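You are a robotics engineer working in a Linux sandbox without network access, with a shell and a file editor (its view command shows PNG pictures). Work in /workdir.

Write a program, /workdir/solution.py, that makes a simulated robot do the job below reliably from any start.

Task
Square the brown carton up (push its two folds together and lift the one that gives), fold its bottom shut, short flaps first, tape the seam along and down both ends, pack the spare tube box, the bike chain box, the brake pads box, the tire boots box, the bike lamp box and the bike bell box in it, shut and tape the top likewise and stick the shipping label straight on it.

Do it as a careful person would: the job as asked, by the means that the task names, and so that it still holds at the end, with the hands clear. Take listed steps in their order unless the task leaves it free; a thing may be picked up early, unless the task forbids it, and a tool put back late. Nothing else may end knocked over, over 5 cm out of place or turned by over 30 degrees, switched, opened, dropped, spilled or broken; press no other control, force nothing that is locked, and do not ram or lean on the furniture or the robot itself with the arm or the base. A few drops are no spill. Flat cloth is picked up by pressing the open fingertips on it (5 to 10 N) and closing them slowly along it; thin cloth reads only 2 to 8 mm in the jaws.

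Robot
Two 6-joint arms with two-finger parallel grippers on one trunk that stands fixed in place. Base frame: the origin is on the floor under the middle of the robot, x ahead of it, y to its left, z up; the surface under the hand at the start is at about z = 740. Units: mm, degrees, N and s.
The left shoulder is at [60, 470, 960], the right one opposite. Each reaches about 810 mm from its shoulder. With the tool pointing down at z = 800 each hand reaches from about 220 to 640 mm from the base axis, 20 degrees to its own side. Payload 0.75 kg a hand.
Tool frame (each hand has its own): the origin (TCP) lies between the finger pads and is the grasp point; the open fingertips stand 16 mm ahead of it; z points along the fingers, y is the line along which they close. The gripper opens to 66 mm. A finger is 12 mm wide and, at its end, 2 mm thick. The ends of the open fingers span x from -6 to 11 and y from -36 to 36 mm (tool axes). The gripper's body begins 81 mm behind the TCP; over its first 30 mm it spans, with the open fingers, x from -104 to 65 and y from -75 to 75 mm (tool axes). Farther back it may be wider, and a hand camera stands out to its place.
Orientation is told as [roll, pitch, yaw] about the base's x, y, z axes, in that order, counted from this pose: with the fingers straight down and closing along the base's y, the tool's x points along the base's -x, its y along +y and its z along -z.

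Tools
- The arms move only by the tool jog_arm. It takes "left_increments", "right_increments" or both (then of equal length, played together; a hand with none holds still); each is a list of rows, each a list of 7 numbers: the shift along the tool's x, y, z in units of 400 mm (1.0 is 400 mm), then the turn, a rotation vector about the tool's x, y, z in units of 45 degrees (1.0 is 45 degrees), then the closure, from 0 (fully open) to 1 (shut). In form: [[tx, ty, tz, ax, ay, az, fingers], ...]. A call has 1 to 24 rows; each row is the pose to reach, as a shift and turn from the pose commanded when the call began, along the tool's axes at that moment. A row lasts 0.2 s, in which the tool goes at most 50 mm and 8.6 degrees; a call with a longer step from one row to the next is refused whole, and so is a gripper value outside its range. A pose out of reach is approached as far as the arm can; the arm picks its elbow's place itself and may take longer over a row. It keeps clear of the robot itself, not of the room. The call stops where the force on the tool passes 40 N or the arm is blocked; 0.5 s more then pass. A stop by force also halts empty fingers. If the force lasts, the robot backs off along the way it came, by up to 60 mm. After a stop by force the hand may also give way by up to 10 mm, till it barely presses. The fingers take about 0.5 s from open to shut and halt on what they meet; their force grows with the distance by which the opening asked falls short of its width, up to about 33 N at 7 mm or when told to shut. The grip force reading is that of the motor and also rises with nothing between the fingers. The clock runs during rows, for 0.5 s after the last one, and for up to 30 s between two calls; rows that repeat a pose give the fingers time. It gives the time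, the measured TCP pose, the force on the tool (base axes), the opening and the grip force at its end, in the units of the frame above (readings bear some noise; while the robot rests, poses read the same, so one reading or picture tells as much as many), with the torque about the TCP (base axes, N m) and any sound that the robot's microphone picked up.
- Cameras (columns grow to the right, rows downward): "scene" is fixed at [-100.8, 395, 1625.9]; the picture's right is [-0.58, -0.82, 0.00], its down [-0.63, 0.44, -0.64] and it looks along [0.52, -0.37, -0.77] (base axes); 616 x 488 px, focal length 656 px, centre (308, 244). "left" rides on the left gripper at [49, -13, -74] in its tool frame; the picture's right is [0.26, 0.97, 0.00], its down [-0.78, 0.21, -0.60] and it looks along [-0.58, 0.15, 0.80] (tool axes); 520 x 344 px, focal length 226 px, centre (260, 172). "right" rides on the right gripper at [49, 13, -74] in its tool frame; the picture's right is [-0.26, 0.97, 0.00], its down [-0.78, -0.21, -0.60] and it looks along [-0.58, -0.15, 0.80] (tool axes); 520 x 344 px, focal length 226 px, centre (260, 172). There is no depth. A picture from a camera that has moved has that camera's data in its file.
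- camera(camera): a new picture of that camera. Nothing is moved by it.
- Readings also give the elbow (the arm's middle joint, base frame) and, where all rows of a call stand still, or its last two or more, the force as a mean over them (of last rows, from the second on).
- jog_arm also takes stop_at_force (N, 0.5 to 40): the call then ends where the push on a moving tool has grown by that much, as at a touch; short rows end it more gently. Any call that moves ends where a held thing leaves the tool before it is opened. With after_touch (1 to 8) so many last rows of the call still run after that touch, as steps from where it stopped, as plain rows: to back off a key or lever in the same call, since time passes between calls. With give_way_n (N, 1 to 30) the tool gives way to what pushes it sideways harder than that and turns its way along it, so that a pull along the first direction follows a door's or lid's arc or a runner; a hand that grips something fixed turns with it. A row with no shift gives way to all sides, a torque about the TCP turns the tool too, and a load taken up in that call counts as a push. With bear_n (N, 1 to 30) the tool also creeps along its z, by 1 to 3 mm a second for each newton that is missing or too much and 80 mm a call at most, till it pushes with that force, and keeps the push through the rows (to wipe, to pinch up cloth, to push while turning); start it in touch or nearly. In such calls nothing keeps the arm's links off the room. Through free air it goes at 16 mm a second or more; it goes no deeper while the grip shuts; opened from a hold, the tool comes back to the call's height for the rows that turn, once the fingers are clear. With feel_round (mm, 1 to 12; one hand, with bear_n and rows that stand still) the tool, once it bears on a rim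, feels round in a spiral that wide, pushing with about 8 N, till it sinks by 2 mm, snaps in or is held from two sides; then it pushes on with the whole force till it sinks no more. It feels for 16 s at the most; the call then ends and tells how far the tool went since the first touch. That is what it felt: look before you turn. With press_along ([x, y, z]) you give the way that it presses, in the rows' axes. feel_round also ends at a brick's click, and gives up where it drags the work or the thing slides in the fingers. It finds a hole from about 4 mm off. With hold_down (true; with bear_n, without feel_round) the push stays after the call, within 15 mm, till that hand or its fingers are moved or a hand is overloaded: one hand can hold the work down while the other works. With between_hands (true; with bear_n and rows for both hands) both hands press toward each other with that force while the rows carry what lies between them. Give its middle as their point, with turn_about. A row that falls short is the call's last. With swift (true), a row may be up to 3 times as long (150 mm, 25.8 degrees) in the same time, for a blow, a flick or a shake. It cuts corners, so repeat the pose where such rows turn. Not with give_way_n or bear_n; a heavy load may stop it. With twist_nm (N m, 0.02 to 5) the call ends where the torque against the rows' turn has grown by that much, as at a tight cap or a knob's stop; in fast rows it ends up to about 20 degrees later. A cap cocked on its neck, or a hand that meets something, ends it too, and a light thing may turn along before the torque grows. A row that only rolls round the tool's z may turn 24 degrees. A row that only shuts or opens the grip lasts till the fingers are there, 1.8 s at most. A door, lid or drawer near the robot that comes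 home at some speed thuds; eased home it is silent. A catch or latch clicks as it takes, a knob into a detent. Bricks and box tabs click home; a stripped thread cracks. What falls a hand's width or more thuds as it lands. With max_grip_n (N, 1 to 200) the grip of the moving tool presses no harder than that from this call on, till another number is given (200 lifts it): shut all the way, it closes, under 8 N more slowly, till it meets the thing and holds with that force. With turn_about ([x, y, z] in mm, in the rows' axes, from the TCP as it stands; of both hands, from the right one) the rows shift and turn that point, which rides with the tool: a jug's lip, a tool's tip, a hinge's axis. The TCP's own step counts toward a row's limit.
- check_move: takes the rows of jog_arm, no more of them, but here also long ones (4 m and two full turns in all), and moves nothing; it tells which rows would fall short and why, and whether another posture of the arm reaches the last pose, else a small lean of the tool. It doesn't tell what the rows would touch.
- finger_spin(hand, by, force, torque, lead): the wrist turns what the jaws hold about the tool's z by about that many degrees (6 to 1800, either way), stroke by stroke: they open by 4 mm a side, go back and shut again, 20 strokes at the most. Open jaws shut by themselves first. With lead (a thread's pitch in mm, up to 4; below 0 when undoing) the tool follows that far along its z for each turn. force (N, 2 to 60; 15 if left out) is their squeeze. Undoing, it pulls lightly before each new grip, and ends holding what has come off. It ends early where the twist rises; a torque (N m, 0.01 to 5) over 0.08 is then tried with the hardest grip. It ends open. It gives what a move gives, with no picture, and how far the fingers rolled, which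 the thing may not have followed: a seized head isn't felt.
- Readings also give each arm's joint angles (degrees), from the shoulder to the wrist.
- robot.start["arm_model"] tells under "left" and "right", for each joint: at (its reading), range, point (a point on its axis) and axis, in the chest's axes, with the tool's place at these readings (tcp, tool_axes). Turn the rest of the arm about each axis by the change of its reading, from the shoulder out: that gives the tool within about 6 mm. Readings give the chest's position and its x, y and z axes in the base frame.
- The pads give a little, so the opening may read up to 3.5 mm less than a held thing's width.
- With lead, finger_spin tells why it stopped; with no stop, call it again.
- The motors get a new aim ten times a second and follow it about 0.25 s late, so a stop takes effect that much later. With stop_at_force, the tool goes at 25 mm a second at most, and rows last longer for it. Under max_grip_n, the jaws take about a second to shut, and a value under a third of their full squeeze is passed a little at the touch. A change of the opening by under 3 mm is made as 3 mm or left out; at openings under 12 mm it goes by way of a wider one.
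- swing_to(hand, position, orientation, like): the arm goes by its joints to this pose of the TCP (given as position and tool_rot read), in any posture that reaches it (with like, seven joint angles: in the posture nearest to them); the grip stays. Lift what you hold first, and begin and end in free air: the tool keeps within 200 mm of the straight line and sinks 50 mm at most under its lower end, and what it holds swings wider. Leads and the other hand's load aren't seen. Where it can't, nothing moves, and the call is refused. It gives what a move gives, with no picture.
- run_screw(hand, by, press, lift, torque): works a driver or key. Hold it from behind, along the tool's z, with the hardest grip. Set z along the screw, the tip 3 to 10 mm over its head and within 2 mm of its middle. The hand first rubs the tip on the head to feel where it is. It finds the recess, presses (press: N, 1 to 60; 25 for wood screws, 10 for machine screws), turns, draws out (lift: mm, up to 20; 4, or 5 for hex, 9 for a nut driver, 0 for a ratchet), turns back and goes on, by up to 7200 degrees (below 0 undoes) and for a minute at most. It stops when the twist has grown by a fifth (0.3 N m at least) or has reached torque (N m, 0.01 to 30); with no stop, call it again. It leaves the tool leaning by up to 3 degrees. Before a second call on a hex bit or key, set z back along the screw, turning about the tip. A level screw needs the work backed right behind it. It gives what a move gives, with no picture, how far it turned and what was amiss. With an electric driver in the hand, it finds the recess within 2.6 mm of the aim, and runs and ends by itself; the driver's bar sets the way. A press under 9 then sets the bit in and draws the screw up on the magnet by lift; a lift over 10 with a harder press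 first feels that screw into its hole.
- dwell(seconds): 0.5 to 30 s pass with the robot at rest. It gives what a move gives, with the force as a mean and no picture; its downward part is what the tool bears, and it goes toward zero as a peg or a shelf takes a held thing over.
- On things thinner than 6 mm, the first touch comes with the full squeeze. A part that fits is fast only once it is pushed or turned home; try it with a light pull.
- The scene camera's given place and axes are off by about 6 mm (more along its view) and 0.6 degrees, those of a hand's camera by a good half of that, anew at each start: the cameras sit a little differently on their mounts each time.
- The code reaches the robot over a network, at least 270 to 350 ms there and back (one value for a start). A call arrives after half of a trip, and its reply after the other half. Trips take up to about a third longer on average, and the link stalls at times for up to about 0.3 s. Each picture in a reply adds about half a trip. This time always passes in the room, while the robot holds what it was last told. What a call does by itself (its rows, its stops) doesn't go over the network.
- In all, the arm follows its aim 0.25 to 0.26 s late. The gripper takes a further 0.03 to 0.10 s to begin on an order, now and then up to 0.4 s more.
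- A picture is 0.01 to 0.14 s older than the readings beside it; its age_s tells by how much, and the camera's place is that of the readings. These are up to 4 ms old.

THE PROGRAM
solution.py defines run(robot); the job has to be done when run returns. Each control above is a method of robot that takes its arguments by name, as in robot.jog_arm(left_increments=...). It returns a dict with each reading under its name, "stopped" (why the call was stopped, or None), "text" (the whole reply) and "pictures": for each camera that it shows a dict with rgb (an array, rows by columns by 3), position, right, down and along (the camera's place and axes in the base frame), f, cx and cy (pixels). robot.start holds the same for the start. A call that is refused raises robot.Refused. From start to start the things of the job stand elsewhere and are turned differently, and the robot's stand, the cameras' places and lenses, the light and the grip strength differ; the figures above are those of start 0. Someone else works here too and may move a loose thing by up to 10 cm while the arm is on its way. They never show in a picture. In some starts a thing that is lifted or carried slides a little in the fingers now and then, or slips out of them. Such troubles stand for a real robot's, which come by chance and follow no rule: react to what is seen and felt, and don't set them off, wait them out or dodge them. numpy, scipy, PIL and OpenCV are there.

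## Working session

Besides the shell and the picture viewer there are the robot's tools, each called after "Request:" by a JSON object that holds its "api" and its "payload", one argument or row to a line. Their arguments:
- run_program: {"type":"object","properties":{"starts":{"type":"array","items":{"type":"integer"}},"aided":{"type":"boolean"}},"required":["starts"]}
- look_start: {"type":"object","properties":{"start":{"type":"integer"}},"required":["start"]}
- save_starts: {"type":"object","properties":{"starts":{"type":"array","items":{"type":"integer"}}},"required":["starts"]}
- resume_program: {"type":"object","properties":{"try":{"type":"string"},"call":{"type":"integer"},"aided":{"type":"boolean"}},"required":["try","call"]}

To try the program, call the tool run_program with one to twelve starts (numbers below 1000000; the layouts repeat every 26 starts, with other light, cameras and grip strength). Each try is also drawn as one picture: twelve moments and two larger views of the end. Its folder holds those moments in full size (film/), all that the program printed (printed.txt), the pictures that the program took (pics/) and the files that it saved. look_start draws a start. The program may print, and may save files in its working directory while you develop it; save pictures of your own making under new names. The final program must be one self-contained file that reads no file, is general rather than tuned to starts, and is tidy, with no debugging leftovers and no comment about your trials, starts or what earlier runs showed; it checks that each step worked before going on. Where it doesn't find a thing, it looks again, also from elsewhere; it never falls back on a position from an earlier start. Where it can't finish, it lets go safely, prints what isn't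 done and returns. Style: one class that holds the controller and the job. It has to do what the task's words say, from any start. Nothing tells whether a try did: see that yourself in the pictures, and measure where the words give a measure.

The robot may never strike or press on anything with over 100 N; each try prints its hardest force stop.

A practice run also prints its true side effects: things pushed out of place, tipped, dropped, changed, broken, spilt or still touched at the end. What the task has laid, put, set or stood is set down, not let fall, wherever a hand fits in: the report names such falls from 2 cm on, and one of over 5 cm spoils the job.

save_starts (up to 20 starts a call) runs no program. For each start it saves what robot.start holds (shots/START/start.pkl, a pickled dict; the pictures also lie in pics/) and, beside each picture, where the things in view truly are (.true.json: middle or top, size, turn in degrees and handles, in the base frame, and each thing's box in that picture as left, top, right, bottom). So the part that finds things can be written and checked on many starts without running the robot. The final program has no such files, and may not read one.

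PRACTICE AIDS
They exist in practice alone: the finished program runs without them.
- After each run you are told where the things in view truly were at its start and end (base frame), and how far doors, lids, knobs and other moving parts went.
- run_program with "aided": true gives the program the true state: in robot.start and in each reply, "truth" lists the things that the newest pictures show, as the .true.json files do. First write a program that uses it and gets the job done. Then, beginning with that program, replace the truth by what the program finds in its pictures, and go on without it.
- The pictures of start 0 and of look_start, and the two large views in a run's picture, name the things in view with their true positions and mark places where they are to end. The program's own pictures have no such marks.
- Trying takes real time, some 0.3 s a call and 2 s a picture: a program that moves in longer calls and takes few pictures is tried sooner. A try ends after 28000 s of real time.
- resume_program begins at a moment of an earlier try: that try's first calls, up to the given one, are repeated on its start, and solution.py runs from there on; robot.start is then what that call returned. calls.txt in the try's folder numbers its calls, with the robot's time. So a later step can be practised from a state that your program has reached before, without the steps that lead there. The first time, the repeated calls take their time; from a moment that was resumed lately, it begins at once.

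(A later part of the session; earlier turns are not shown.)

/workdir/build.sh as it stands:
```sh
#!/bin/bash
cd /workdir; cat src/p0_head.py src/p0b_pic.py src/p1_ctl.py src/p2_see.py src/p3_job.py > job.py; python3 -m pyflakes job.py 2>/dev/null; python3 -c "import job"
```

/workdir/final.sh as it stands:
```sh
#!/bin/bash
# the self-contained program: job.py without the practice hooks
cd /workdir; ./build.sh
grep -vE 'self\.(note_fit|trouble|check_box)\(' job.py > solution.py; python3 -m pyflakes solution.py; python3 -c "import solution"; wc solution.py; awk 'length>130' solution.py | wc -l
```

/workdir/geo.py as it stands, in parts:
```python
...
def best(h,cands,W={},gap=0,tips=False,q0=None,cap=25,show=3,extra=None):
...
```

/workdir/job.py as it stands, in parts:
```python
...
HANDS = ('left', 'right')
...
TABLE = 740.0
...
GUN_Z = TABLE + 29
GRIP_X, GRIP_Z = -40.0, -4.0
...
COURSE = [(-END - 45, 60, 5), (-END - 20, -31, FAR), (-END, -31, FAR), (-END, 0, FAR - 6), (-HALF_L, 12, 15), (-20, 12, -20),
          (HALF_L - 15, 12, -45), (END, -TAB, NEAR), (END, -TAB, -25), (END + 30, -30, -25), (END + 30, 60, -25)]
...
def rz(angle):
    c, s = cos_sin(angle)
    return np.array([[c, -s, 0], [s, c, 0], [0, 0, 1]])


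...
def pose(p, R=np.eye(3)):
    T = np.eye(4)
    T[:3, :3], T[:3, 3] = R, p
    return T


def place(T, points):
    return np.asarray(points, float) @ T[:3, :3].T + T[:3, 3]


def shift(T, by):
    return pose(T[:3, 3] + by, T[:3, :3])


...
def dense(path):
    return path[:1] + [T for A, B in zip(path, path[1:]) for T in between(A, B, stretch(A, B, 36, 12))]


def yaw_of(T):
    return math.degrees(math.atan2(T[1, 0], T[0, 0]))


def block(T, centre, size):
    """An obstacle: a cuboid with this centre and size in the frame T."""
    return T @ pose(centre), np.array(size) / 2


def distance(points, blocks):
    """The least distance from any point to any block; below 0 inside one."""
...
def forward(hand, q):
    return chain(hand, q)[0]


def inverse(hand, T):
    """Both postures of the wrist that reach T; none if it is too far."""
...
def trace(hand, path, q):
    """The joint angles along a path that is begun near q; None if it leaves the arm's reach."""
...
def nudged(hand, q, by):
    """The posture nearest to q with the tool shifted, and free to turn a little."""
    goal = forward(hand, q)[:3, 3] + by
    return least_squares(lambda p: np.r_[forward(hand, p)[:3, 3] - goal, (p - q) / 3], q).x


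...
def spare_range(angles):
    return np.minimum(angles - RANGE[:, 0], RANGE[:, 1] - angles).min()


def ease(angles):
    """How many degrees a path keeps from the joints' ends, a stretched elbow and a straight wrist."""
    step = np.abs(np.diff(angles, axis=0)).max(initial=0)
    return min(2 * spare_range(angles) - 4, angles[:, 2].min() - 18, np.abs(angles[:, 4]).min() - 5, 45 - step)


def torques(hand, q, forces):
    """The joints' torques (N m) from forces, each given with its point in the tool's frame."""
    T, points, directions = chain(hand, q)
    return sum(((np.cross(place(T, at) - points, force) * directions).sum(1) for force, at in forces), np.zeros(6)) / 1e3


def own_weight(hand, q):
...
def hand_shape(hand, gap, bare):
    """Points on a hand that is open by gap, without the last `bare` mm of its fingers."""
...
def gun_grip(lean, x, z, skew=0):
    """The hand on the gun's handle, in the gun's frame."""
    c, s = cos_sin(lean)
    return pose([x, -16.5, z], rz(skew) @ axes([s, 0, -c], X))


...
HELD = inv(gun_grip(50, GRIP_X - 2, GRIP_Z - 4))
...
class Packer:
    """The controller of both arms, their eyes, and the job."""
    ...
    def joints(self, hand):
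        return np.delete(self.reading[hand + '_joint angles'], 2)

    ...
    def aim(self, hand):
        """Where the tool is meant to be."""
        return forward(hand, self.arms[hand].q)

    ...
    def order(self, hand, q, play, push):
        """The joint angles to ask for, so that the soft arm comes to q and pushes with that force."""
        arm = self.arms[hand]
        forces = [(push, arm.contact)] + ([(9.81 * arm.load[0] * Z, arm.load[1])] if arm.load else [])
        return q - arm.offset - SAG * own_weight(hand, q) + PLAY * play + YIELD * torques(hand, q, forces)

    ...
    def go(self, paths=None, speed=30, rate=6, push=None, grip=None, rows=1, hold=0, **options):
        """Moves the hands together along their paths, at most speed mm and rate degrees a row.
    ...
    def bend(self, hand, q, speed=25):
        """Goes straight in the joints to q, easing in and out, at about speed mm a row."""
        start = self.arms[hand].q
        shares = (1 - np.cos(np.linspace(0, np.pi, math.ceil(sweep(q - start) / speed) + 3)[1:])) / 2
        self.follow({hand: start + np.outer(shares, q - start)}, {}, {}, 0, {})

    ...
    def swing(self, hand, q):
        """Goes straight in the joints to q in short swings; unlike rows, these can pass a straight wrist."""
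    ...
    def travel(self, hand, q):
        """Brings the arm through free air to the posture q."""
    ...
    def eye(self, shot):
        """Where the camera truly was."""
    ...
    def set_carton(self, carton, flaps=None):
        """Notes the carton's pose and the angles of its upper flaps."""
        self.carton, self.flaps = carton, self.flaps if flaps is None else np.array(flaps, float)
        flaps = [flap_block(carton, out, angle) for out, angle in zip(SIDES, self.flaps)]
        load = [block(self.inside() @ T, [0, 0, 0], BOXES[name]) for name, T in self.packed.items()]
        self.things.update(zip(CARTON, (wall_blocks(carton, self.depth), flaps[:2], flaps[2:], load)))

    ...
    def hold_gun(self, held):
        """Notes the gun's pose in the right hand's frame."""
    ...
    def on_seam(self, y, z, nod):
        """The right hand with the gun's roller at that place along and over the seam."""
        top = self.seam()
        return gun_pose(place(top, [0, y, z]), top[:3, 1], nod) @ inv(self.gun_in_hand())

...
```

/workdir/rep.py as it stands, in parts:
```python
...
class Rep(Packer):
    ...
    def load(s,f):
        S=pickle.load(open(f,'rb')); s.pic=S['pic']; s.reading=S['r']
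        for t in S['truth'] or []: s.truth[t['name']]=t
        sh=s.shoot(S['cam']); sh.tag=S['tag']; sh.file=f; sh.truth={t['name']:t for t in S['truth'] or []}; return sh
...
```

```bash
cd /workdir && cat > e_force.py <<'E'
from job import *
np.set_printoptions(precision=0, suppress=True, linewidth=200)
def run(robot):
    s=Packer(robot); out=open('log.txt','w'); h='right'
    s.things['back'] = [block(np.eye(4), *shape) for shape in (([600, 0, TABLE], [800, 1600, 220]),([500, -680, 1000], [1000, 100, 2000]))]
    def at(el):
        q=np.array([5.5,56-(el-36)*.52,el,46,84.6-(el-36)*.33,-41-(el-36)*.3]); return q
    s.travel(h,at(70))
    def goto(el):
        for _ in range(6):
            try:
                s.swing(h,at(el+8)); s.bend(h,at(el),8); return
            except RuntimeError as e: print('   goto stop',str(e)[:40],s.joints(h),file=out,flush=True)
    for el in (30,36,44,52):
        res=[]
        for kind,v in (('go',1.5),('go',3),('go',6),('bend',8),('bend',25),('lift',25),('swing',0)):
            goto(el)
            try:
                if kind=='go': s.go({h:shift(s.aim(h),np.array([-.8,.6,0])*max(20,7*v))},v)
                elif kind=='bend': s.bend(h,at(el+35),v)
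                elif kind=='lift': s.bend(h,at(el)+[0,-15,0,0,0,0],v); s.bend(h,at(el)+[0,-15,30,0,0,0],v)
                else: s.swing(h,at(el+35))
                res.append('%s%s %d'%(kind,v,norm(s.reading['right_wrist_force'])))
            except RuntimeError as e: res.append('%s%s STOP@%d'%(kind,v,s.joints(h)[2]))
        print(el,' | '.join(res),file=out,flush=True)
E
printf 'import sys; sys.path.insert(0,"/workdir")\nfrom e_force import run\n' > solution.py
```

```text
(no output)
```

Request:
{"api": "run_program", "payload": {
  "starts": [62,14,6],
  "aided": true
}}

```text
start 62: the program ran to its end; ended at 287 s after 138 calls; force stops 0; side effects: none; picture: runs/083_start62/film.png
truly, at the start (base frame, mm): brown carton middle [363.0, 75.0, 742.0], turned -83.0 degrees; spare tube box middle [675.0, 351.0, 760.0], turned 12.0 degrees; brown carton inside top [319.0, 69.0, 823.0], turned -83.0 degrees; bike chain box middle [582.0, 258.0, 752.0], turned -8.0 degrees; brake pads box middle [448.0, 385.0, 751.0], turned 32.0 degrees; tire boots box middle [471.0, 273.0, 751.0], turned -11.0 degrees; bike lamp box middle [348.0, 388.0, 757.0], turned -105.0 degrees; bike bell box middle [363.0, 246.0, 759.0], turned -101.0 degrees; shipping label middle [549.0, -493.0, 815.0], turned -67.0 degrees; brown carton back bottom flap middle [292.0, -95.0, 751.0], turned to 0.0 degrees (shut 90.0, open 0.0); brown carton front bottom flap middle [272.0, 63.0, 742.0], turned to 0.0 degrees (shut 90.0, open 0.0); brown carton left bottom flap middle [272.0, 99.0, 748.0], turned to 0.0 degrees (shut 90.0, open 0.0); brown carton back wall middle [383.0, -84.0, 751.0], turned to 178.0 degrees (shut 90.0, open 0.0); brown carton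 left wall middle [359.0, 110.0, 748.0], turned to 2.0 degrees (shut 90.0, open 0.0); brown carton left top flap middle [446.0, 120.0, 748.0], turned to 0.0 degrees (shut 90.0, open 0.0); brown carton front top flap middle [454.0, 86.0, 742.0], turned to 0.0 degrees (shut 90.0, open 0.0)
truly, at the end (base frame, mm): brown carton middle [363.0, 75.0, 742.0], turned -83.0 degrees; spare tube box middle [675.0, 351.0, 760.0], turned 12.0 degrees; brown carton inside top [319.0, 69.0, 823.0], turned -83.0 degrees; bike chain box middle [582.0, 258.0, 752.0], turned -8.0 degrees; brake pads box middle [448.0, 385.0, 751.0], turned 32.0 degrees; tire boots box middle [471.0, 273.0, 751.0], turned -11.0 degrees; bike lamp box middle [348.0, 388.0, 757.0], turned -105.0 degrees; bike bell box middle [363.0, 246.0, 759.0], turned -101.0 degrees; shipping label middle [549.0, -493.0, 815.0], turned -67.0 degrees; red tape gun middle [515.0, -315.0, 769.0], turned -4.0 degrees; label feeder middle [573.0, -483.0, 777.0], turned -67.0 degrees; brown carton right top flap middle [474.0, -108.0, 745.0], turned to -0.0 degrees (shut 90.0, open 0.0); brown carton back top flap middle [473.0, -73.0, 751.0], turned to 0.0 degrees (shut 90.0, open 0.0); brown carton back wall middle [383.0, -84.0, 751.0], turned to 178.0 degrees (shut 90.0, open 0.0); brown carton left wall middle [359.0, 110.0, 748.0], turned to 2.0 degrees (shut 90.0, open 0.0); brown carton left top flap middle [446.0, 120.0, 748.0], turned to 0.0 degrees (shut 90.0, open 0.0)
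truly, parts that move: brown carton back bottom flap turns from 90 (shut) to 0 (open) degrees: 0 at the start, 0 to 0 on the way, 0 at the end; brown carton front bottom flap turns from 90 (shut) to 0 (open) degrees: 0 at the start, 0 to 0 on the way, 0 at the end; brown carton left bottom flap turns from 90 (shut) to 0 (open) degrees: 0 at the start, 0 to 0 on the way, 0 at the end; brown carton back wall turns from 90 (shut) to 0 (open) degrees: 178 at the start, 178 to 178 on the way, 178 at the end; brown carton left wall turns from 90 (shut) to 0 (open) degrees: 2 at the start, 2 to 2 on the way, 2 at the end; brown carton left top flap turns from 90 (shut) to 0 (open) degrees: 0 at the start, 0 to 0 on the way, 0 at the end; brown carton front top flap turns from 90 (shut) to 0 (open) degrees: 0 at the start, 0 to 0 on the way, 0 at the end; brown carton back top flap turns from 90 (shut) to 0 (open) degrees: 0 at the start, 0 to 0 on the way, 0 at the end

start 14: the program ran to its end; ended at 287 s after 138 calls; force stops 0; side effects: none; picture: runs/083_start14/film.png
truly, at the start (base frame, mm): brown carton middle [412.0, 41.0, 742.0], turned -68.0 degrees; spare tube box middle [554.0, 367.0, 760.0], turned -8.0 degrees; brown carton inside top [370.0, 24.0, 823.0], turned -68.0 degrees; bike chain box middle [561.0, 244.0, 752.0], turned -22.0 degrees; brake pads box middle [409.0, 353.0, 751.0], turned 21.0 degrees; tire boots box middle [446.0, 264.0, 751.0], turned 17.0 degrees; bike lamp box middle [287.0, 373.0, 757.0], turned -82.0 degrees; bike bell box middle [282.0, 246.0, 759.0], turned -84.0 degrees; shipping label middle [430.0, -526.0, 815.0], turned -104.0 degrees; brown carton front bottom flap middle [327.0,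 6.0, 742.0], turned to 0.0 degrees (shut 90.0, open 0.0); brown carton left bottom flap middle [317.0, 40.0, 748.0], turned to 0.0 degrees (shut 90.0, open 0.0); brown carton back bottom flap middle [388.0, -142.0, 751.0], turned to 0.0 degrees (shut 90.0, open 0.0); brown carton left wall middle [398.0, 73.0, 748.0], turned to 2.0 degrees (shut 90.0, open 0.0); brown carton back wall middle [472.0, -107.0, 751.0], turned to 178.0 degrees (shut 90.0, open 0.0); brown carton left top flap middle [479.0, 107.0, 748.0], turned to 0.0 degrees (shut 90.0, open 0.0); brown carton front top flap middle [496.0, 76.0, 742.0], turned to 0.0 degrees (shut 90.0, open 0.0)
truly, at the end (base frame, mm): brown carton middle [412.0, 41.0, 742.0], turned -68.0 degrees; spare tube box middle [554.0, 367.0, 760.0], turned -8.0 degrees; brown carton inside top [370.0, 24.0, 823.0], turned -68.0 degrees; bike chain box middle [561.0, 244.0, 752.0], turned -22.0 degrees; brake pads box middle [409.0, 353.0, 751.0], turned 21.0 degrees; tire boots box middle [446.0, 264.0, 751.0], turned 17.0 degrees; bike lamp box middle [287.0, 373.0, 757.0], turned -82.0 degrees; bike bell box middle [282.0, 246.0, 759.0], turned -84.0 degrees; shipping label middle [430.0, -526.0, 815.0], turned -104.0 degrees; red tape gun middle [434.0, -331.0, 769.0], turned 6.0 degrees; brown carton right wall middle [486.0, -140.0, 745.0], turned to 2.0 degrees (shut 90.0, open 0.0); brown carton back wall middle [472.0, -107.0, 751.0], turned to 178.0 degrees (shut 90.0, open 0.0); brown carton right top flap middle [567.0, -106.0, 745.0], turned to -0.0 degrees (shut 90.0, open 0.0); brown carton back bottom flap middle [388.0, -142.0, 751.0], turned to 0.0 degrees (shut 90.0, open 0.0); brown carton back top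 flap middle [557.0, -72.0, 751.0], turned to 0.0 degrees (shut 90.0, open 0.0); label feeder middle [455.0, -532.0, 777.0], turned -104.0 degrees
truly, parts that move: brown carton front bottom flap turns from 90 (shut) to 0 (open) degrees: 0 at the start, 0 to 0 on the way, 0 at the end; brown carton left bottom flap turns from 90 (shut) to 0 (open) degrees: 0 at the start, 0 to 0 on the way, 0 at the end; brown carton back bottom flap turns from 90 (shut) to 0 (open) degrees: 0 at the start, 0 to 0 on the way, 0 at the end; brown carton left wall turns from 90 (shut) to 0 (open) degrees: 2 at the start, 2 to 2 on the way, 2 at the end; brown carton back wall turns from 90 (shut) to 0 (open) degrees: 178 at the start, 178 to 178 on the way, 178 at the end; brown carton left top flap turns from 90 (shut) to 0 (open) degrees: 0 at the start, 0 to 0 on the way, 0 at the end; brown carton front top flap turns from 90 (shut) to 0 (open) degrees: 0 at the start, 0 to 0 on the way, 0 at the end; brown carton back top flap turns from 90 (shut) to 0 (open) degrees: 0 at the start, 0 to 0 on the way, 0 at the end

start 6: the program ran to its end; ended at 295 s after 137 calls; force stops 0; side effects: none; picture: runs/083_start6/film.png
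truly, at the start (base frame, mm): brown carton middle [372.0, 33.0, 742.0], turned -90.0 degrees; spare tube box middle [570.0, 347.0, 760.0], turned 0.0 degrees; brown carton inside top [327.0, 33.0, 823.0], turned -90.0 degrees; bike chain box middle [529.0, 238.0, 752.0], turned -19.0 degrees; brake pads box middle [403.0, 336.0, 751.0], turned -15.0 degrees; tire boots box middle [382.0, 225.0, 751.0], turned 2.0 degrees; bike lamp box middle [295.0, 374.0, 757.0], turned -87.0 degrees; bike bell box middle [281.0, 246.0, 759.0], turned -94.0 degrees; shipping label middle [447.0, -522.0, 815.0], turned -81.0 degrees; brown carton back wall middle [372.0, -127.0, 751.0], turned to 178.0 degrees (shut 90.0, open 0.0); brown carton back bottom flap middle [281.0, -127.0, 751.0], turned to 0.0 degrees (shut 90.0, open 0.0); brown carton front bottom flap middle [280.0, 33.0, 742.0], turned to 0.0 degrees (shut 90.0, open 0.0); brown carton left wall middle [372.0, 68.0, 748.0], turned to 2.0 degrees (shut 90.0, open 0.0); brown carton back top flap middle [463.0, -127.0, 751.0], turned to 0.0 degrees (shut 90.0, open 0.0); brown carton left bottom flap middle [284.0, 68.0, 748.0], turned to 0.0 degrees (shut 90.0, open 0.0); brown carton front top flap middle [463.0, 33.0, 742.0], turned to 0.0 degrees (shut 90.0, open 0.0)
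truly, at the end (base frame, mm): brown carton middle [372.0, 33.0, 742.0], turned -90.0 degrees; spare tube box middle [570.0, 347.0, 760.0], turned 0.0 degrees; brown carton inside top [327.0, 33.0, 823.0], turned -90.0 degrees; bike chain box middle [529.0, 238.0, 752.0], turned -19.0 degrees; brake pads box middle [403.0, 336.0, 751.0], turned -15.0 degrees; tire boots box middle [382.0, 225.0, 751.0], turned 2.0 degrees; bike lamp box middle [295.0, 374.0, 757.0], turned -87.0 degrees; bike bell box middle [281.0, 246.0, 759.0], turned -94.0 degrees; shipping label middle [447.0, -522.0, 815.0], turned -81.0 degrees; red tape gun middle [441.0, -335.0, 769.0], turned 10.0 degrees; brown carton back top flap middle [463.0, -127.0, 751.0], turned to 0.0 degrees (shut 90.0, open 0.0); label feeder middle [472.0, -518.0, 777.0], turned -81.0 degrees; brown carton back wall middle [372.0, -127.0, 751.0], turned to 178.0 degrees (shut 90.0, open 0.0); leaflet middle [750.0, -99.0, 873.0], turned -99.0 degrees; brown carton back bottom flap middle [281.0, -127.0, 751.0], turned to 0.0 degrees (shut 90.0, open 0.0); brown carton front top flap middle [463.0, 33.0, 742.0], turned to 0.0 degrees (shut 90.0, open 0.0)
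truly, parts that move: brown carton back wall turns from 90 (shut) to 0 (open) degrees: 178 at the start, 178 to 178 on the way, 178 at the end; brown carton back bottom flap turns from 90 (shut) to 0 (open) degrees: 0 at the start, 0 to 0 on the way, 0 at the end; brown carton front bottom flap turns from 90 (shut) to 0 (open) degrees: 0 at the start, 0 to 0 on the way, 0 at the end; brown carton left wall turns from 90 (shut) to 0 (open) degrees: 2 at the start, 2 to 2 on the way, 2 at the end; brown carton back top flap turns from 90 (shut) to 0 (open) degrees: 0 at the start, 0 to 0 on the way, 0 at the end; brown carton left bottom flap turns from 90 (shut) to 0 (open) degrees: 0 at the start, 0 to 0 on the way, 0 at the end; brown carton front top flap turns from 90 (shut) to 0 (open) degrees: 0 at the start, 0 to 0 on the way, 0 at the end; brown carton left top flap turns from 90 (shut) to 0 (open) degrees: 0 at the start, 0 to 0 on the way, 0 at the end
```

```bash
cd /workdir && ./final.sh 2>/dev/null | head -2; for d in runs/083_*; do echo $d; head -20 $d/log.txt; done
```

```text
  2084  13471 105992 solution.py
0
runs/083_start14
30 go1.5 23 | go3 23 | go6 20 | bend8 15 | bend25 17 | lift25 15 | swing0 17
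36 go1.5 21 | go3 22 | go6 19 | bend8 14 | bend25 15 | lift25 16 | swing0 16
44 go1.5 20 | go3 18 | go6 18 | bend8 14 | bend25 14 | lift25 12 | swing0 14
52 go1.5 18 | go3 18 | go6 17 | bend8 12 | bend25 12 | lift25 12 | swing0 12
runs/083_start6
30 go1.5 22 | go3 19 | go6 20 | bend8 14 | bend25 16 | lift25 9 | swing0 16
36 go1.5 21 | go3 20 | go6 18 | bend8 16 | bend25 15 | lift25 7 | swing0 15
44 go1.5 19 | go3 19 | go6 18 | bend8 14 | bend25 14 | lift25 7 | swing0 12
52 go1.5 18 | go3 17 | go6 17 | bend8 12 | bend25 12 | lift25 11 | swing0 12
runs/083_start62
30 go1.5 21 | go3 22 | go6 20 | bend8 16 | bend25 12 | lift25 1 | swing0 15
36 go1.5 21 | go3 20 | go6 19 | bend8 15 | bend25 15 | lift25 6 | swing0 15
44 go1.5 20 | go3 19 | go6 18 | bend8 13 | bend25 13 | lift25 11 | swing0 12
52 go1.5 18 | go3 17 | go6 16 | bend8 12 | bend25 12 | lift25 11 | swing0 12
```

```bash
cd /workdir && cat > e_force.py <<'E'
from job import *
np.set_printoptions(precision=1, suppress=True, linewidth=200)
def run(robot):
    robot.start=robot.dwell(seconds=.5)
    s=Packer(robot); out=open('log.txt','w'); h='right'; a=s.arms[h]
    s.hold_gun(HELD); a.grip=1; a.play=np.array([1,1,-1,-1,1,1.]); a.sent=forward(h,s.order(h,a.q,a.play,a.push)); T0=s.aim(h); q0=a.q
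    def do(tag,f):
        try: f(); m=''
        except RuntimeError as e: m=str(e)[20:200]
        print(tag,np.array(s.reading['right_position']),s.joints(h),np.array(s.reading['right_wrist_force']),*s.sounds,m,file=out,flush=True); s.sounds.clear()
    al=np.array([-.79,.62,0])
    do('in',lambda:s.go({h:shift(T0,20*al)},3,3))
    do('push',lambda:s.go({h:shift(T0,20*al)},5,3,push={h:10*al}))
    do('unpush',lambda:s.go(push={h:0*al},rows=3))
    do('up',lambda:s.bend(h,nudged(h,a.q,90*Z),25))
    do('lift',lambda:s.bend(h,a.q+[0,-12,-3,0,0,0],25))
    def at(el): return np.array([0,40-(el-36)*.52,el,46,84.6-(el-36)*.33,-41-(el-36)*.3])
    def goto(el):
        for _ in range(6):
            try:
                s.swing(h,at(el+8)); s.bend(h,at(el),8); return
            except RuntimeError as e: print('   goto stop',str(e)[:40],s.joints(h),file=out,flush=True)
    for el in (22,30,36,44,52):
        res=[]
        for kind,v in (('go',1.5),('go',3),('go',6),('bend',8),('bend',25),('lift',25),('swing',0)):
            goto(el)
            try:
                if kind=='go': s.go({h:shift(s.aim(h),np.array([-.8,.6,0])*max(20,7*v))},v)
                elif kind=='bend': s.bend(h,at(el+30),v)
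                elif kind=='lift': s.bend(h,at(el)+[0,-15,0,0,0,0],v); s.bend(h,at(el)+[0,-15,30,0,0,0],v)
                else: s.swing(h,at(el+30))
                res.append('%s%s %d'%(kind,v,norm(s.reading['right_wrist_force'])))
            except RuntimeError as e: res.append('%s%s STOP@%d'%(kind,v,s.joints(h)[2]))
        print(el,' | '.join(res),file=out,flush=True)
E
printf 'import sys; sys.path.insert(0,"/workdir")\nfrom e_force import run\n' > solution.py
```

```text
(no output)
```

Request:
{"api": "resume_program", "payload": {
  "try": "runs/081_start62",
  "call": 958,
  "aided": true
}}

```text
start 62: the program ran to its end; ended at 2936 s after 174 calls; force stops 8, the hardest at 40 N; side effects: bs carton back top is still touched; bs carton front top is still touched; bs gun is still touched; picture: runs/084_start62/film.png
truly, at the start (base frame, mm): brown carton middle [363.0, 75.0, 742.0], turned -83.0 degrees; spare tube box middle [675.0, 351.0, 760.0], turned 12.0 degrees; brown carton inside top [319.0, 69.0, 823.0], turned -83.0 degrees; bike chain box middle [582.0, 258.0, 752.0], turned -8.0 degrees; brake pads box middle [448.0, 385.0, 751.0], turned 32.0 degrees; tire boots box middle [471.0, 273.0, 751.0], turned -11.0 degrees; bike lamp box middle [348.0, 388.0, 757.0], turned -105.0 degrees; bike bell box middle [363.0, 246.0, 759.0], turned -101.0 degrees; shipping label middle [549.0, -493.0, 815.0], turned -67.0 degrees; brown carton back bottom flap middle [292.0, -95.0, 751.0], turned to 0.0 degrees (shut 90.0, open 0.0); brown carton front bottom flap middle [272.0, 63.0, 742.0], turned to 0.0 degrees (shut 90.0, open 0.0); brown carton left bottom flap middle [272.0, 99.0, 748.0], turned to 0.0 degrees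 (shut 90.0, open 0.0); brown carton back wall middle [383.0, -84.0, 751.0], turned to 178.0 degrees (shut 90.0, open 0.0); brown carton left wall middle [359.0, 110.0, 748.0], turned to 2.0 degrees (shut 90.0, open 0.0); brown carton left top flap middle [446.0, 120.0, 748.0], turned to 0.0 degrees (shut 90.0, open 0.0); brown carton front top flap middle [454.0, 86.0, 742.0], turned to 0.0 degrees (shut 90.0, open 0.0)
truly, at the end (base frame, mm): brown carton middle [367.0, -172.0, 792.0], turned 143.0 degrees; tire boots box middle [429.0, -86.0, 829.0], turned -127.0 degrees; shipping label middle [549.0, -493.0, 815.0], turned -67.0 degrees; brown carton right top flap middle [354.0, -59.0, 839.0], turned to 90.2 degrees (shut 90.0, open 0.0); red tape gun middle [554.0, -347.0, 1015.0], turned 119.0 degrees; brown carton right wall middle [321.0, -35.0, 792.0], turned to 88.5 degrees (shut 90.0, open 0.0); brown carton front top flap middle [390.0, -142.0, 857.0], turned to 69.6 degrees (shut 90.0, open 0.0); brown carton back top flap middle [439.0, -70.0, 854.0], turned to 73.9 degrees (shut 90.0, open 0.0); brown carton back wall middle [462.0, -39.0, 792.0], turned to 91.5 degrees (shut 90.0, open 0.0); brown carton left top flap middle [475.0, -152.0, 840.0], turned to 89.0 degrees (shut 90.0, open 0.0); brown carton left wall middle [508.0, -175.0, 792.0], turned to 88.5 degrees (shut 90.0, open 0.0); label feeder middle [573.0, -483.0, 777.0], turned -67.0 degrees; poly mailers box middle [875.0, -440.0, 785.0], turned -94.0 degrees
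truly, parts that move: brown carton back bottom flap turns from 90 (shut) to 0 (open) degrees: 0 at the start, 0 to 0 on the way, 0 at the end; brown carton front bottom flap turns from 90 (shut) to 0 (open) degrees: 0 at the start, 0 to 0 on the way, 0 at the end; brown carton left bottom flap turns from 90 (shut) to 0 (open) degrees: 0 at the start, 0 to 0 on the way, 0 at the end; brown carton back wall turns from 90 (shut) to 0 (open) degrees: 178 at the start, 91.5 to 178 on the way, 91.5 at the end; brown carton left wall turns from 90 (shut) to 0 (open) degrees: 2 at the start, 2 to 88.5 on the way, 88.5 at the end; brown carton left top flap turns from 90 (shut) to 0 (open) degrees: 0 at the start, 0 to 89 on the way, 89 at the end; brown carton front top flap turns from 90 (shut) to 0 (open) degrees: 0 at the start, 0 to 70.9 on the way, 69.6 at the end; brown carton right top flap turns from 90 (shut) to 0 (open) degrees: 90.3 at the start, 90.2 to 90.3 on the way, 90.2 at the end
```

```bash
cd /workdir && ./final.sh 2>/dev/null | head -2; for d in runs/084_*; do echo $d; head -30 $d/log.txt; done
```

```text
  2084  13471 105992 solution.py
0
runs/084_start62
in [ 624.7 -258.9  921.1] [  6.8  51.5  46.3  46.6  79.8 -43.5] [24.2  2.2 -7.1] 
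push [ 616.3 -237.2  924. ] [  8.7  51.5  46.1  47.6  80.3 -43.7] [15.4 -1.3 -6.6] rip 
unpush [ 624.7 -257.3  925.6] [  6.8  51.4  45.8  47.1  80.2 -43.3] [ 6.3  0.7 -7.6] 
up [ 627.8 -259.6  951.7] [  6.4  50.2  43.6  47.5  81.8 -43.8] [-3.6 -1.1 -3.2]  (stopped in row 5 (right hand): the force on the tool passed its limit at 40 N (the readings are from after the stop); the commanded pose is now the measured one)
lift [ 630.  -260.3  954.8] [  6.4  49.8  43.5  47.1  81.2 -44.4] [ 3.1  0.1 -1.2]  (stopped in row 4 (right hand): the force on the tool passed its limit at 40 N (the readings are from after the stop); the commanded pose is now the measured one)
   goto stop a swing was cut short (stopped (right ha [  1.4  50.2  32.   45.4  86.3 -40.3]
   goto stop a swing was cut short (stopped (right ha [  0.5  50.2  32.   45.4  86.  -39.9]
   goto stop a swing was cut short (stopped (right ha [  0.3  50.3  29.9  45.3  86.9 -39.4]
   goto stop a swing was cut short (stopped (right ha [  0.1  50.2  30.4  45.1  86.6 -39.5]
   goto stop a swing was cut short (stopped (right ha [  0.1  50.2  29.7  45.3  86.9 -39.3]
   goto stop a swing was cut short (stopped (right ha [  0.1  50.2  29.9  45.5  86.6 -39.4]
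22 go1.5 25 | go3 25 | go6 21 | bend8 22 | bend25 20 | lift25 2 | swing0 21
30 go1.5 24 | go3 23 | go6 21 | bend8 19 | bend25 19 | lift25 6 | swing0 19
36 go1.5 24 | go3 22 | go6 21 | bend8 18 | bend25 17 | lift25 12 | swing0 18
44 go1.5 20 | go3 22 | go6 19 | bend8 16 | bend25 17 | lift25 10 | swing0 16
52 go1.5 19 | go3 19 | go6 17 | bend8 15 | bend25 14 | lift25 12 | swing0 14
```

```bash
cd /workdir && cat > t52.py <<'E'
from rep import *
def tq(q,load=.3): q=np.array(q,float); return (own_weight('right',q)-torques('right',q,[(9.81*load*Z,place(HELD,[10,0,0]))]))[1]
for n,q in dict(c958=[5.5,56,35.9,46.1,84.6,-40.9],stuck1=[6.8,51.4,45.8,47.1,80.2,-43.3],stuck2=[6.4,49.8,43.5,47.1,81.2,-44.4],stuck3=[0.1,50.2,29.9,45.5,86.6,-39.4],ok22=[0,47.3,22,46,89,-37],ok30=[0,43,30,46,86,-39],
  s14=[2.7,50.7,30.2,51.9,90.7,-30.1],s6=[3.1,49.5,33,53.2,89.3,-27.8],s0=[3,48.1,50.8,51.4,77.4,-47.9],s0b=[4.6,46.2,40.1,50.7,82.8,-36.4],s16=[1.4,44.8,56.6,53.6,76.3,-45.2],s33=[0.6,43.3,64.5,63.4,66.7,-51.4]).items(): print(n,'%.2f %.2f'%(tq(q),tq(q,0)))
s=Rep(); st=pickle.load(open('runs/077_start10/shut2.pkl','rb')); st.pop('calls'); s.__dict__.update(st)
for h in HANDS: s.arms[h].offset=np.zeros(6)
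for z in (921,841):
  for x,y in ((400,-100),(400,-120),(376,-100),(420,-105),(445,-105)):
    out=[]
    for yaw in (43,45,47,50,52):
        s.set_carton(pose([x,y,z],rz(yaw)))
        path=dense([s.on_seam(*m) for m in COURSE]); best=None
        for q in inverse('right',path[0]):
            a=trace('right',path,q)
            if a is not None and (best is None or ease(a)>ease(best)): best=a
        n=len(path)//2
        out.append('      none         ' if best is None else 'e%3d f%.2f n%.2f'%(ease(best),max(map(tq,best[:n])),max(map(tq,best[n:]))))
    print(z,x,y,' | '.join(out))
E
python3 t52.py | head -30; grep -h "gun" shots/10/pics/*scene.true.json | head -3; python3 -c "
import pickle;s=pickle.load(open('shots/10/start.pkl','rb'));print(s.keys());print(s['arm_model']['right'])" | cut -c1-900
```

```text
c958 11.39 9.69
stuck1 11.13 9.45
stuck2 11.10 9.41
stuck3 11.15 9.41
ok22 10.85 9.11
ok30 10.66 8.93
s14 11.06 9.40
s6 11.01 9.36
s0 10.96 9.28
s0b 10.93 9.24
s16 10.69 9.06
s33 10.62 8.93
921 400 -100 e 11 f9.80 n11.19 | e 19 f10.06 n10.92 | e 25 f10.33 n10.66 | e 25 f10.73 n10.28 | e 17 f11.00 n10.02
921 400 -120 e 25 f9.76 n10.73 | e 30 f10.02 n10.47 | e 32 f10.28 n10.22 | e 26 f10.67 n9.84 | e 18 f10.94 n9.59
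921 376 -100 e 11 f9.26 n11.18 | e 21 f9.52 n10.91 | e 26 f9.78 n10.66 | e 32 f10.17 n10.28 | e 31 f10.43 n10.03
921 420 -105 e 13 f10.25 n11.10 | e 20 f10.51 n10.83 | e 22 f10.78 n10.57 | e  9 f11.21 n10.18 |       none         
921 445 -105 e  7 f10.83 n11.16 | e 11 f11.12 n10.89 |       none          |       none          |       none         
841 400 -100 e 15 f9.93 n11.23 | e 23 f10.17 n11.00 | e 29 f10.41 n10.77 | e 29 f10.78 n10.42 | e 29 f11.02 n10.18
841 400 -120 e 28 f9.89 n10.82 | e 29 f10.13 n10.59 | e 29 f10.37 n10.36 | e 28 f10.72 n10.01 | e 28 f10.96 n9.77
841 376 -100 e 14 f9.42 n11.22 | e 22 f9.66 n10.99 | e 28 f9.90 n10.76 | e 29 f10.26 n10.42 | e 28 f10.50 n10.19
841 420 -105 e 19 f10.34 n11.16 | e 27 f10.59 n10.93 | e 29 f10.83 n10.69 | e 26 f11.20 n10.33 | e 17 f11.44 n10.09
841 445 -105 e 19 f10.88 n11.22 | e 27 f11.13 n10.98 | e 21 f11.38 n10.74 |       none          |       none         
dict_keys(['stopped', 'text', 't', 'left_position', 'left_tool_rot', 'left_wrist_force', 'left_ft_torque', 'left_finger_gap', 'left_gripper_force', 'left_joint angles', 'left_elbow', 'right_position', 'right_tool_rot', 'right_wrist_force', 'right_ft_torque', 'right_finger_gap', 'right_gripper_force', 'right_joint angles', 'right_elbow', 'chest position', 'chest axes', 'pictures', 'arm_model'])
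{'at': [64.32, 37.22, 0.0, 55.71, 0.02, 88.1, 64.01], 'range': [[-175.0, 175.0], [-104.0, 70.0], [0.0, 0.0], [2.0, 178.0], [-175.0, 175.0], [-105.0, 126.0], [-175.0, 175.0]], 'point': [[60.0, -470.0, -48.0], [60.0, -470.0, 0.0], [60.0, -470.0, 0.0], [159.2, -263.7, 202.9], [245.8, -83.7, 192.6], [289.1, 6.3, 187.5], [288.2, 4.6, 82.8]], 'axis': [[0.0, 0.0, 1.0], [-0.9012, 0.4334, 0.0], [0.0, 0.0, 0.0], [-0.9012, 0.4334, 0.0], [0.4329, 0.9, -0.0511], [-0.9012, 0.4334, 0.0003], [-0.0081, -0.0161, -0.9998]], 'slides': [False, False, False, False, False, False, False], 'tcp': [287.5, 3.1, -12.2], 'tool_axes': [[-1.0, -0.0045, 0.0074], [-0.0046, 0.9999, -0.0161], [-0.0073, -0.0161, -0.9998]]}
```

```bash
cd /workdir && grep -A16 "^958 " runs/084_start62/calls.txt | tr '\n' ';'; echo; wc -l runs/081_start62/calls.txt; grep -n -A26 "== tape2" runs/078_start0/log.txt | tail -3 | cut -c1-150;  awk '/== tape2/{f=1} f&&/ roll /' runs/078_start0/log.txt | head -14 | cut -c1-150; n=$(awk '/== tape2/{f=1} f&&/ roll /' runs/078_start0/log.txt | head -1 | cut -d' ' -f1 | tr -d '#'); grep -A12 "^$((n-1)) " runs/078_start0/calls.txt | tr '\n' ';'
```

```text
958 2587.2 s camera;959 2588.6 s dwell;960 2590.8 s jog_arm;961 2592.1 s jog_arm;962 2593.7 s jog_arm;963 2595.4 s jog_arm;964 2597.0 s jog_arm;965 2598.2 s swing_to;966 2600.1 s swing_to;967 2601.4 s swing_to;968 2602.8 s swing_to;969 2604.1 s swing_to;970 2605.5 s swing_to;971 2606.8 s swing_to;972 2610.4 s jog_arm;973 2611.6 s swing_to;974 2612.7 s swing_to;
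970 runs/081_start62/calls.txt
917-   fit match_card<match_carton card 0.58 [-0.9  0.5  0.   2.   0.   0.  -0.8 -2.5]
918-   fit locate<match_carton 0 0.07 [  7.4 -61.  -13. ]
919-   fit locate<match_carton 1 0.60 [ -4.7 -10.5   0.5]
#877 roll roller[-2 -152 -32]g21.8 T0.41
#879 roll roller[-2 -132 -37]g21.8 T0.34
#880 roll roller[3 -117 -37]g22.9 T1.27 rip
#881 roll roller[5 -115 -4]g22.9 T1.13 rip
#882 roll roller[7 -106 16]g21.8 T0.25
#883 roll roller[0 -102 13]g21.8 T0.26
#885 roll roller[-2 -102 10]g21.8 T0.23
#886 roll roller[0 -91 7]g21.8 T0.73 rip
#887 roll roller[0 -25 8]g21.8 T0.38 rip, rip, rip, rip
#888 roll roller[-1 -22 8]g21.8 T0.22
#895 roll roller[-1 21 8]g21.8 T0.45 rip, rip
#896 roll roller[-3 63 7]g21.8 T0.50 rip, rip
#897 roll roller[-5 100 4]g22.2 T0.64 rip, rip
#898 roll roller[-4 108 4]g22.2 T0.67
876 2314.9 s jog_arm;877 2317.9 s jog_arm;878 2318.2 s camera;879 2320.7 s jog_arm;880 2321.9 s jog_arm;881 2324.5 s jog_arm;882 2327.2 s jog_arm;883 2332.7 s jog_arm;884 2332.9 s camera;885 2334.3 s jog_arm;886 2337.7 s jog_arm;887 2343.3 s jog_arm;888 2344.3 s jog_arm;
```

View /workdir/runs/084_start62/film.png

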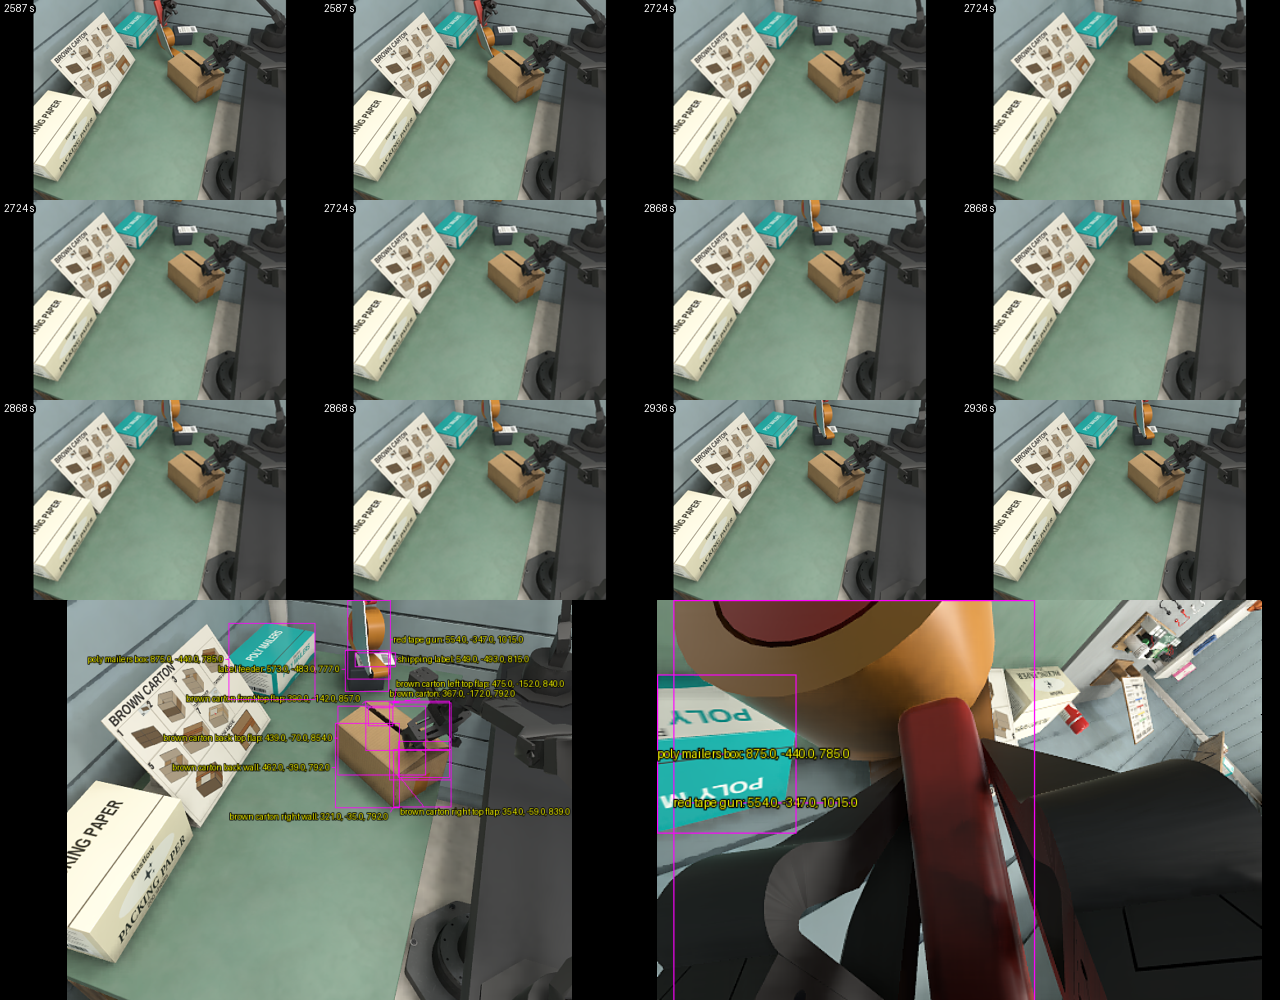

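```bash
cd /workdir && cat > t53.py <<'E'
from rep import *
s=Rep(); st=pickle.load(open('runs/077_start1/shut2.pkl','rb')); st.pop('calls'); s.__dict__.update(st)
print(s.gun[:3,3],yaw_of(s.gun),s.gun_home[:3,3],yaw_of(s.gun_home),s.label[:3,3],yaw_of(s.label),s.arms['right'].offset,s.edge)
s.set_carton(pose([400,-120,841],rz(47)))
for name in ('zero',):
  for dx,dy,da in ((0,0,0),(-10,0,0),(0,-10,0),(0,10,0),(0,0,6),(0,0,-6),(-10,-10,6),(15,10,0)):
    g=pose([409+dx,-371+dy,GUN_Z],rz(8+da)); s.gun=g; out=[]
    for skew in (-15,-9,0,9,15):
        b=[]
        for q in inverse('right', g @ gun_grip(40, GRIP_X, GRIP_Z, skew)):
            postures = [nudged('right', q, by * Z - back * g[:3, 0]) for by, back in ((170, 10), (60, 15))] + [q]
            rooms={n:min(distance(place(forward('right', p), hand_shape('right', 56, 0)), bl) for p in postures) for n,bl in s.things.items() if n not in('gun','table','drop')}
            n=min(rooms,key=rooms.get); b.append((spare_range(np.array(postures)),'%s %.0f sp %.0f'%(n[:4],rooms[n],spare_range(np.array(postures)))))
        out.append(max(b)[1])
    print(dx,dy,da,' | '.join(out))
E
python3 t53.py | head -30; python3 - <<'E'
import glob,os
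from PIL import Image
fs=sorted(glob.glob('/workdir/runs/081_start53/pics/*.png'),key=lambda f:int(os.path.basename(f).split('_')[0]))
print([os.path.basename(f)[:-4] for f in fs[-24:]])
E
```

```text
[ 415.2 -368.1  769. ] 8.881494985065999 [ 416.5 -370.6  769. ] 8.226113001720417 [ 466.2 -545.9  815. ] 1.436023279903418 [ 2.1  0.2 -0.1 -4.4 -1.9 -5.1] 228.0
0 0 0 plat -11 sp 14 | plat -9 sp 12 | plat -11 sp 6 | plat -8 sp 1 | plat -4 sp 11
-10 0 0 plat -13 sp 11 | plat -13 sp 10 | plat -14 sp 6 | plat -14 sp -0 | plat -14 sp 9
0 -10 0 plat -11 sp 12 | plat -9 sp 11 | plat -11 sp 3 | plat -8 sp 4 | plat -4 sp 11
0 10 0 plat -10 sp 15 | plat -9 sp 13 | plat -11 sp 9 | plat -8 sp -2 | plat -4 sp 9
0 0 6 plat -7 sp 12 | plat -8 sp 10 | plat -7 sp -3 | plat -2 sp 12 | plat 4 sp 13
0 0 -6 plat -10 sp 16 | plat -11 sp 14 | plat -11 sp 11 | plat -12 sp 2 | plat -10 sp -1
-10 -10 6 plat -14 sp 9 | plat -14 sp 7 | plat -14 sp -1 | plat -12 sp 9 | plat -6 sp 10
15 10 0 plat 4 sp 18 | plat 6 sp 16 | plat 4 sp 8 | plat 7 sp -1 | plat 11 sp 11
['1005_right', '1006_scene', '1030_left', '1031_right', '1032_scene', '1039_scene', '1046_left', '1047_right', '1048_scene', '1078_left', '1079_right', '1080_scene', '1082_left', '1083_right', '1084_scene', '1086_left', '1087_right', '1088_scene', '1090_left', '1091_right', '1092_scene', '1094_left', '1095_right', '1096_scene']
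```

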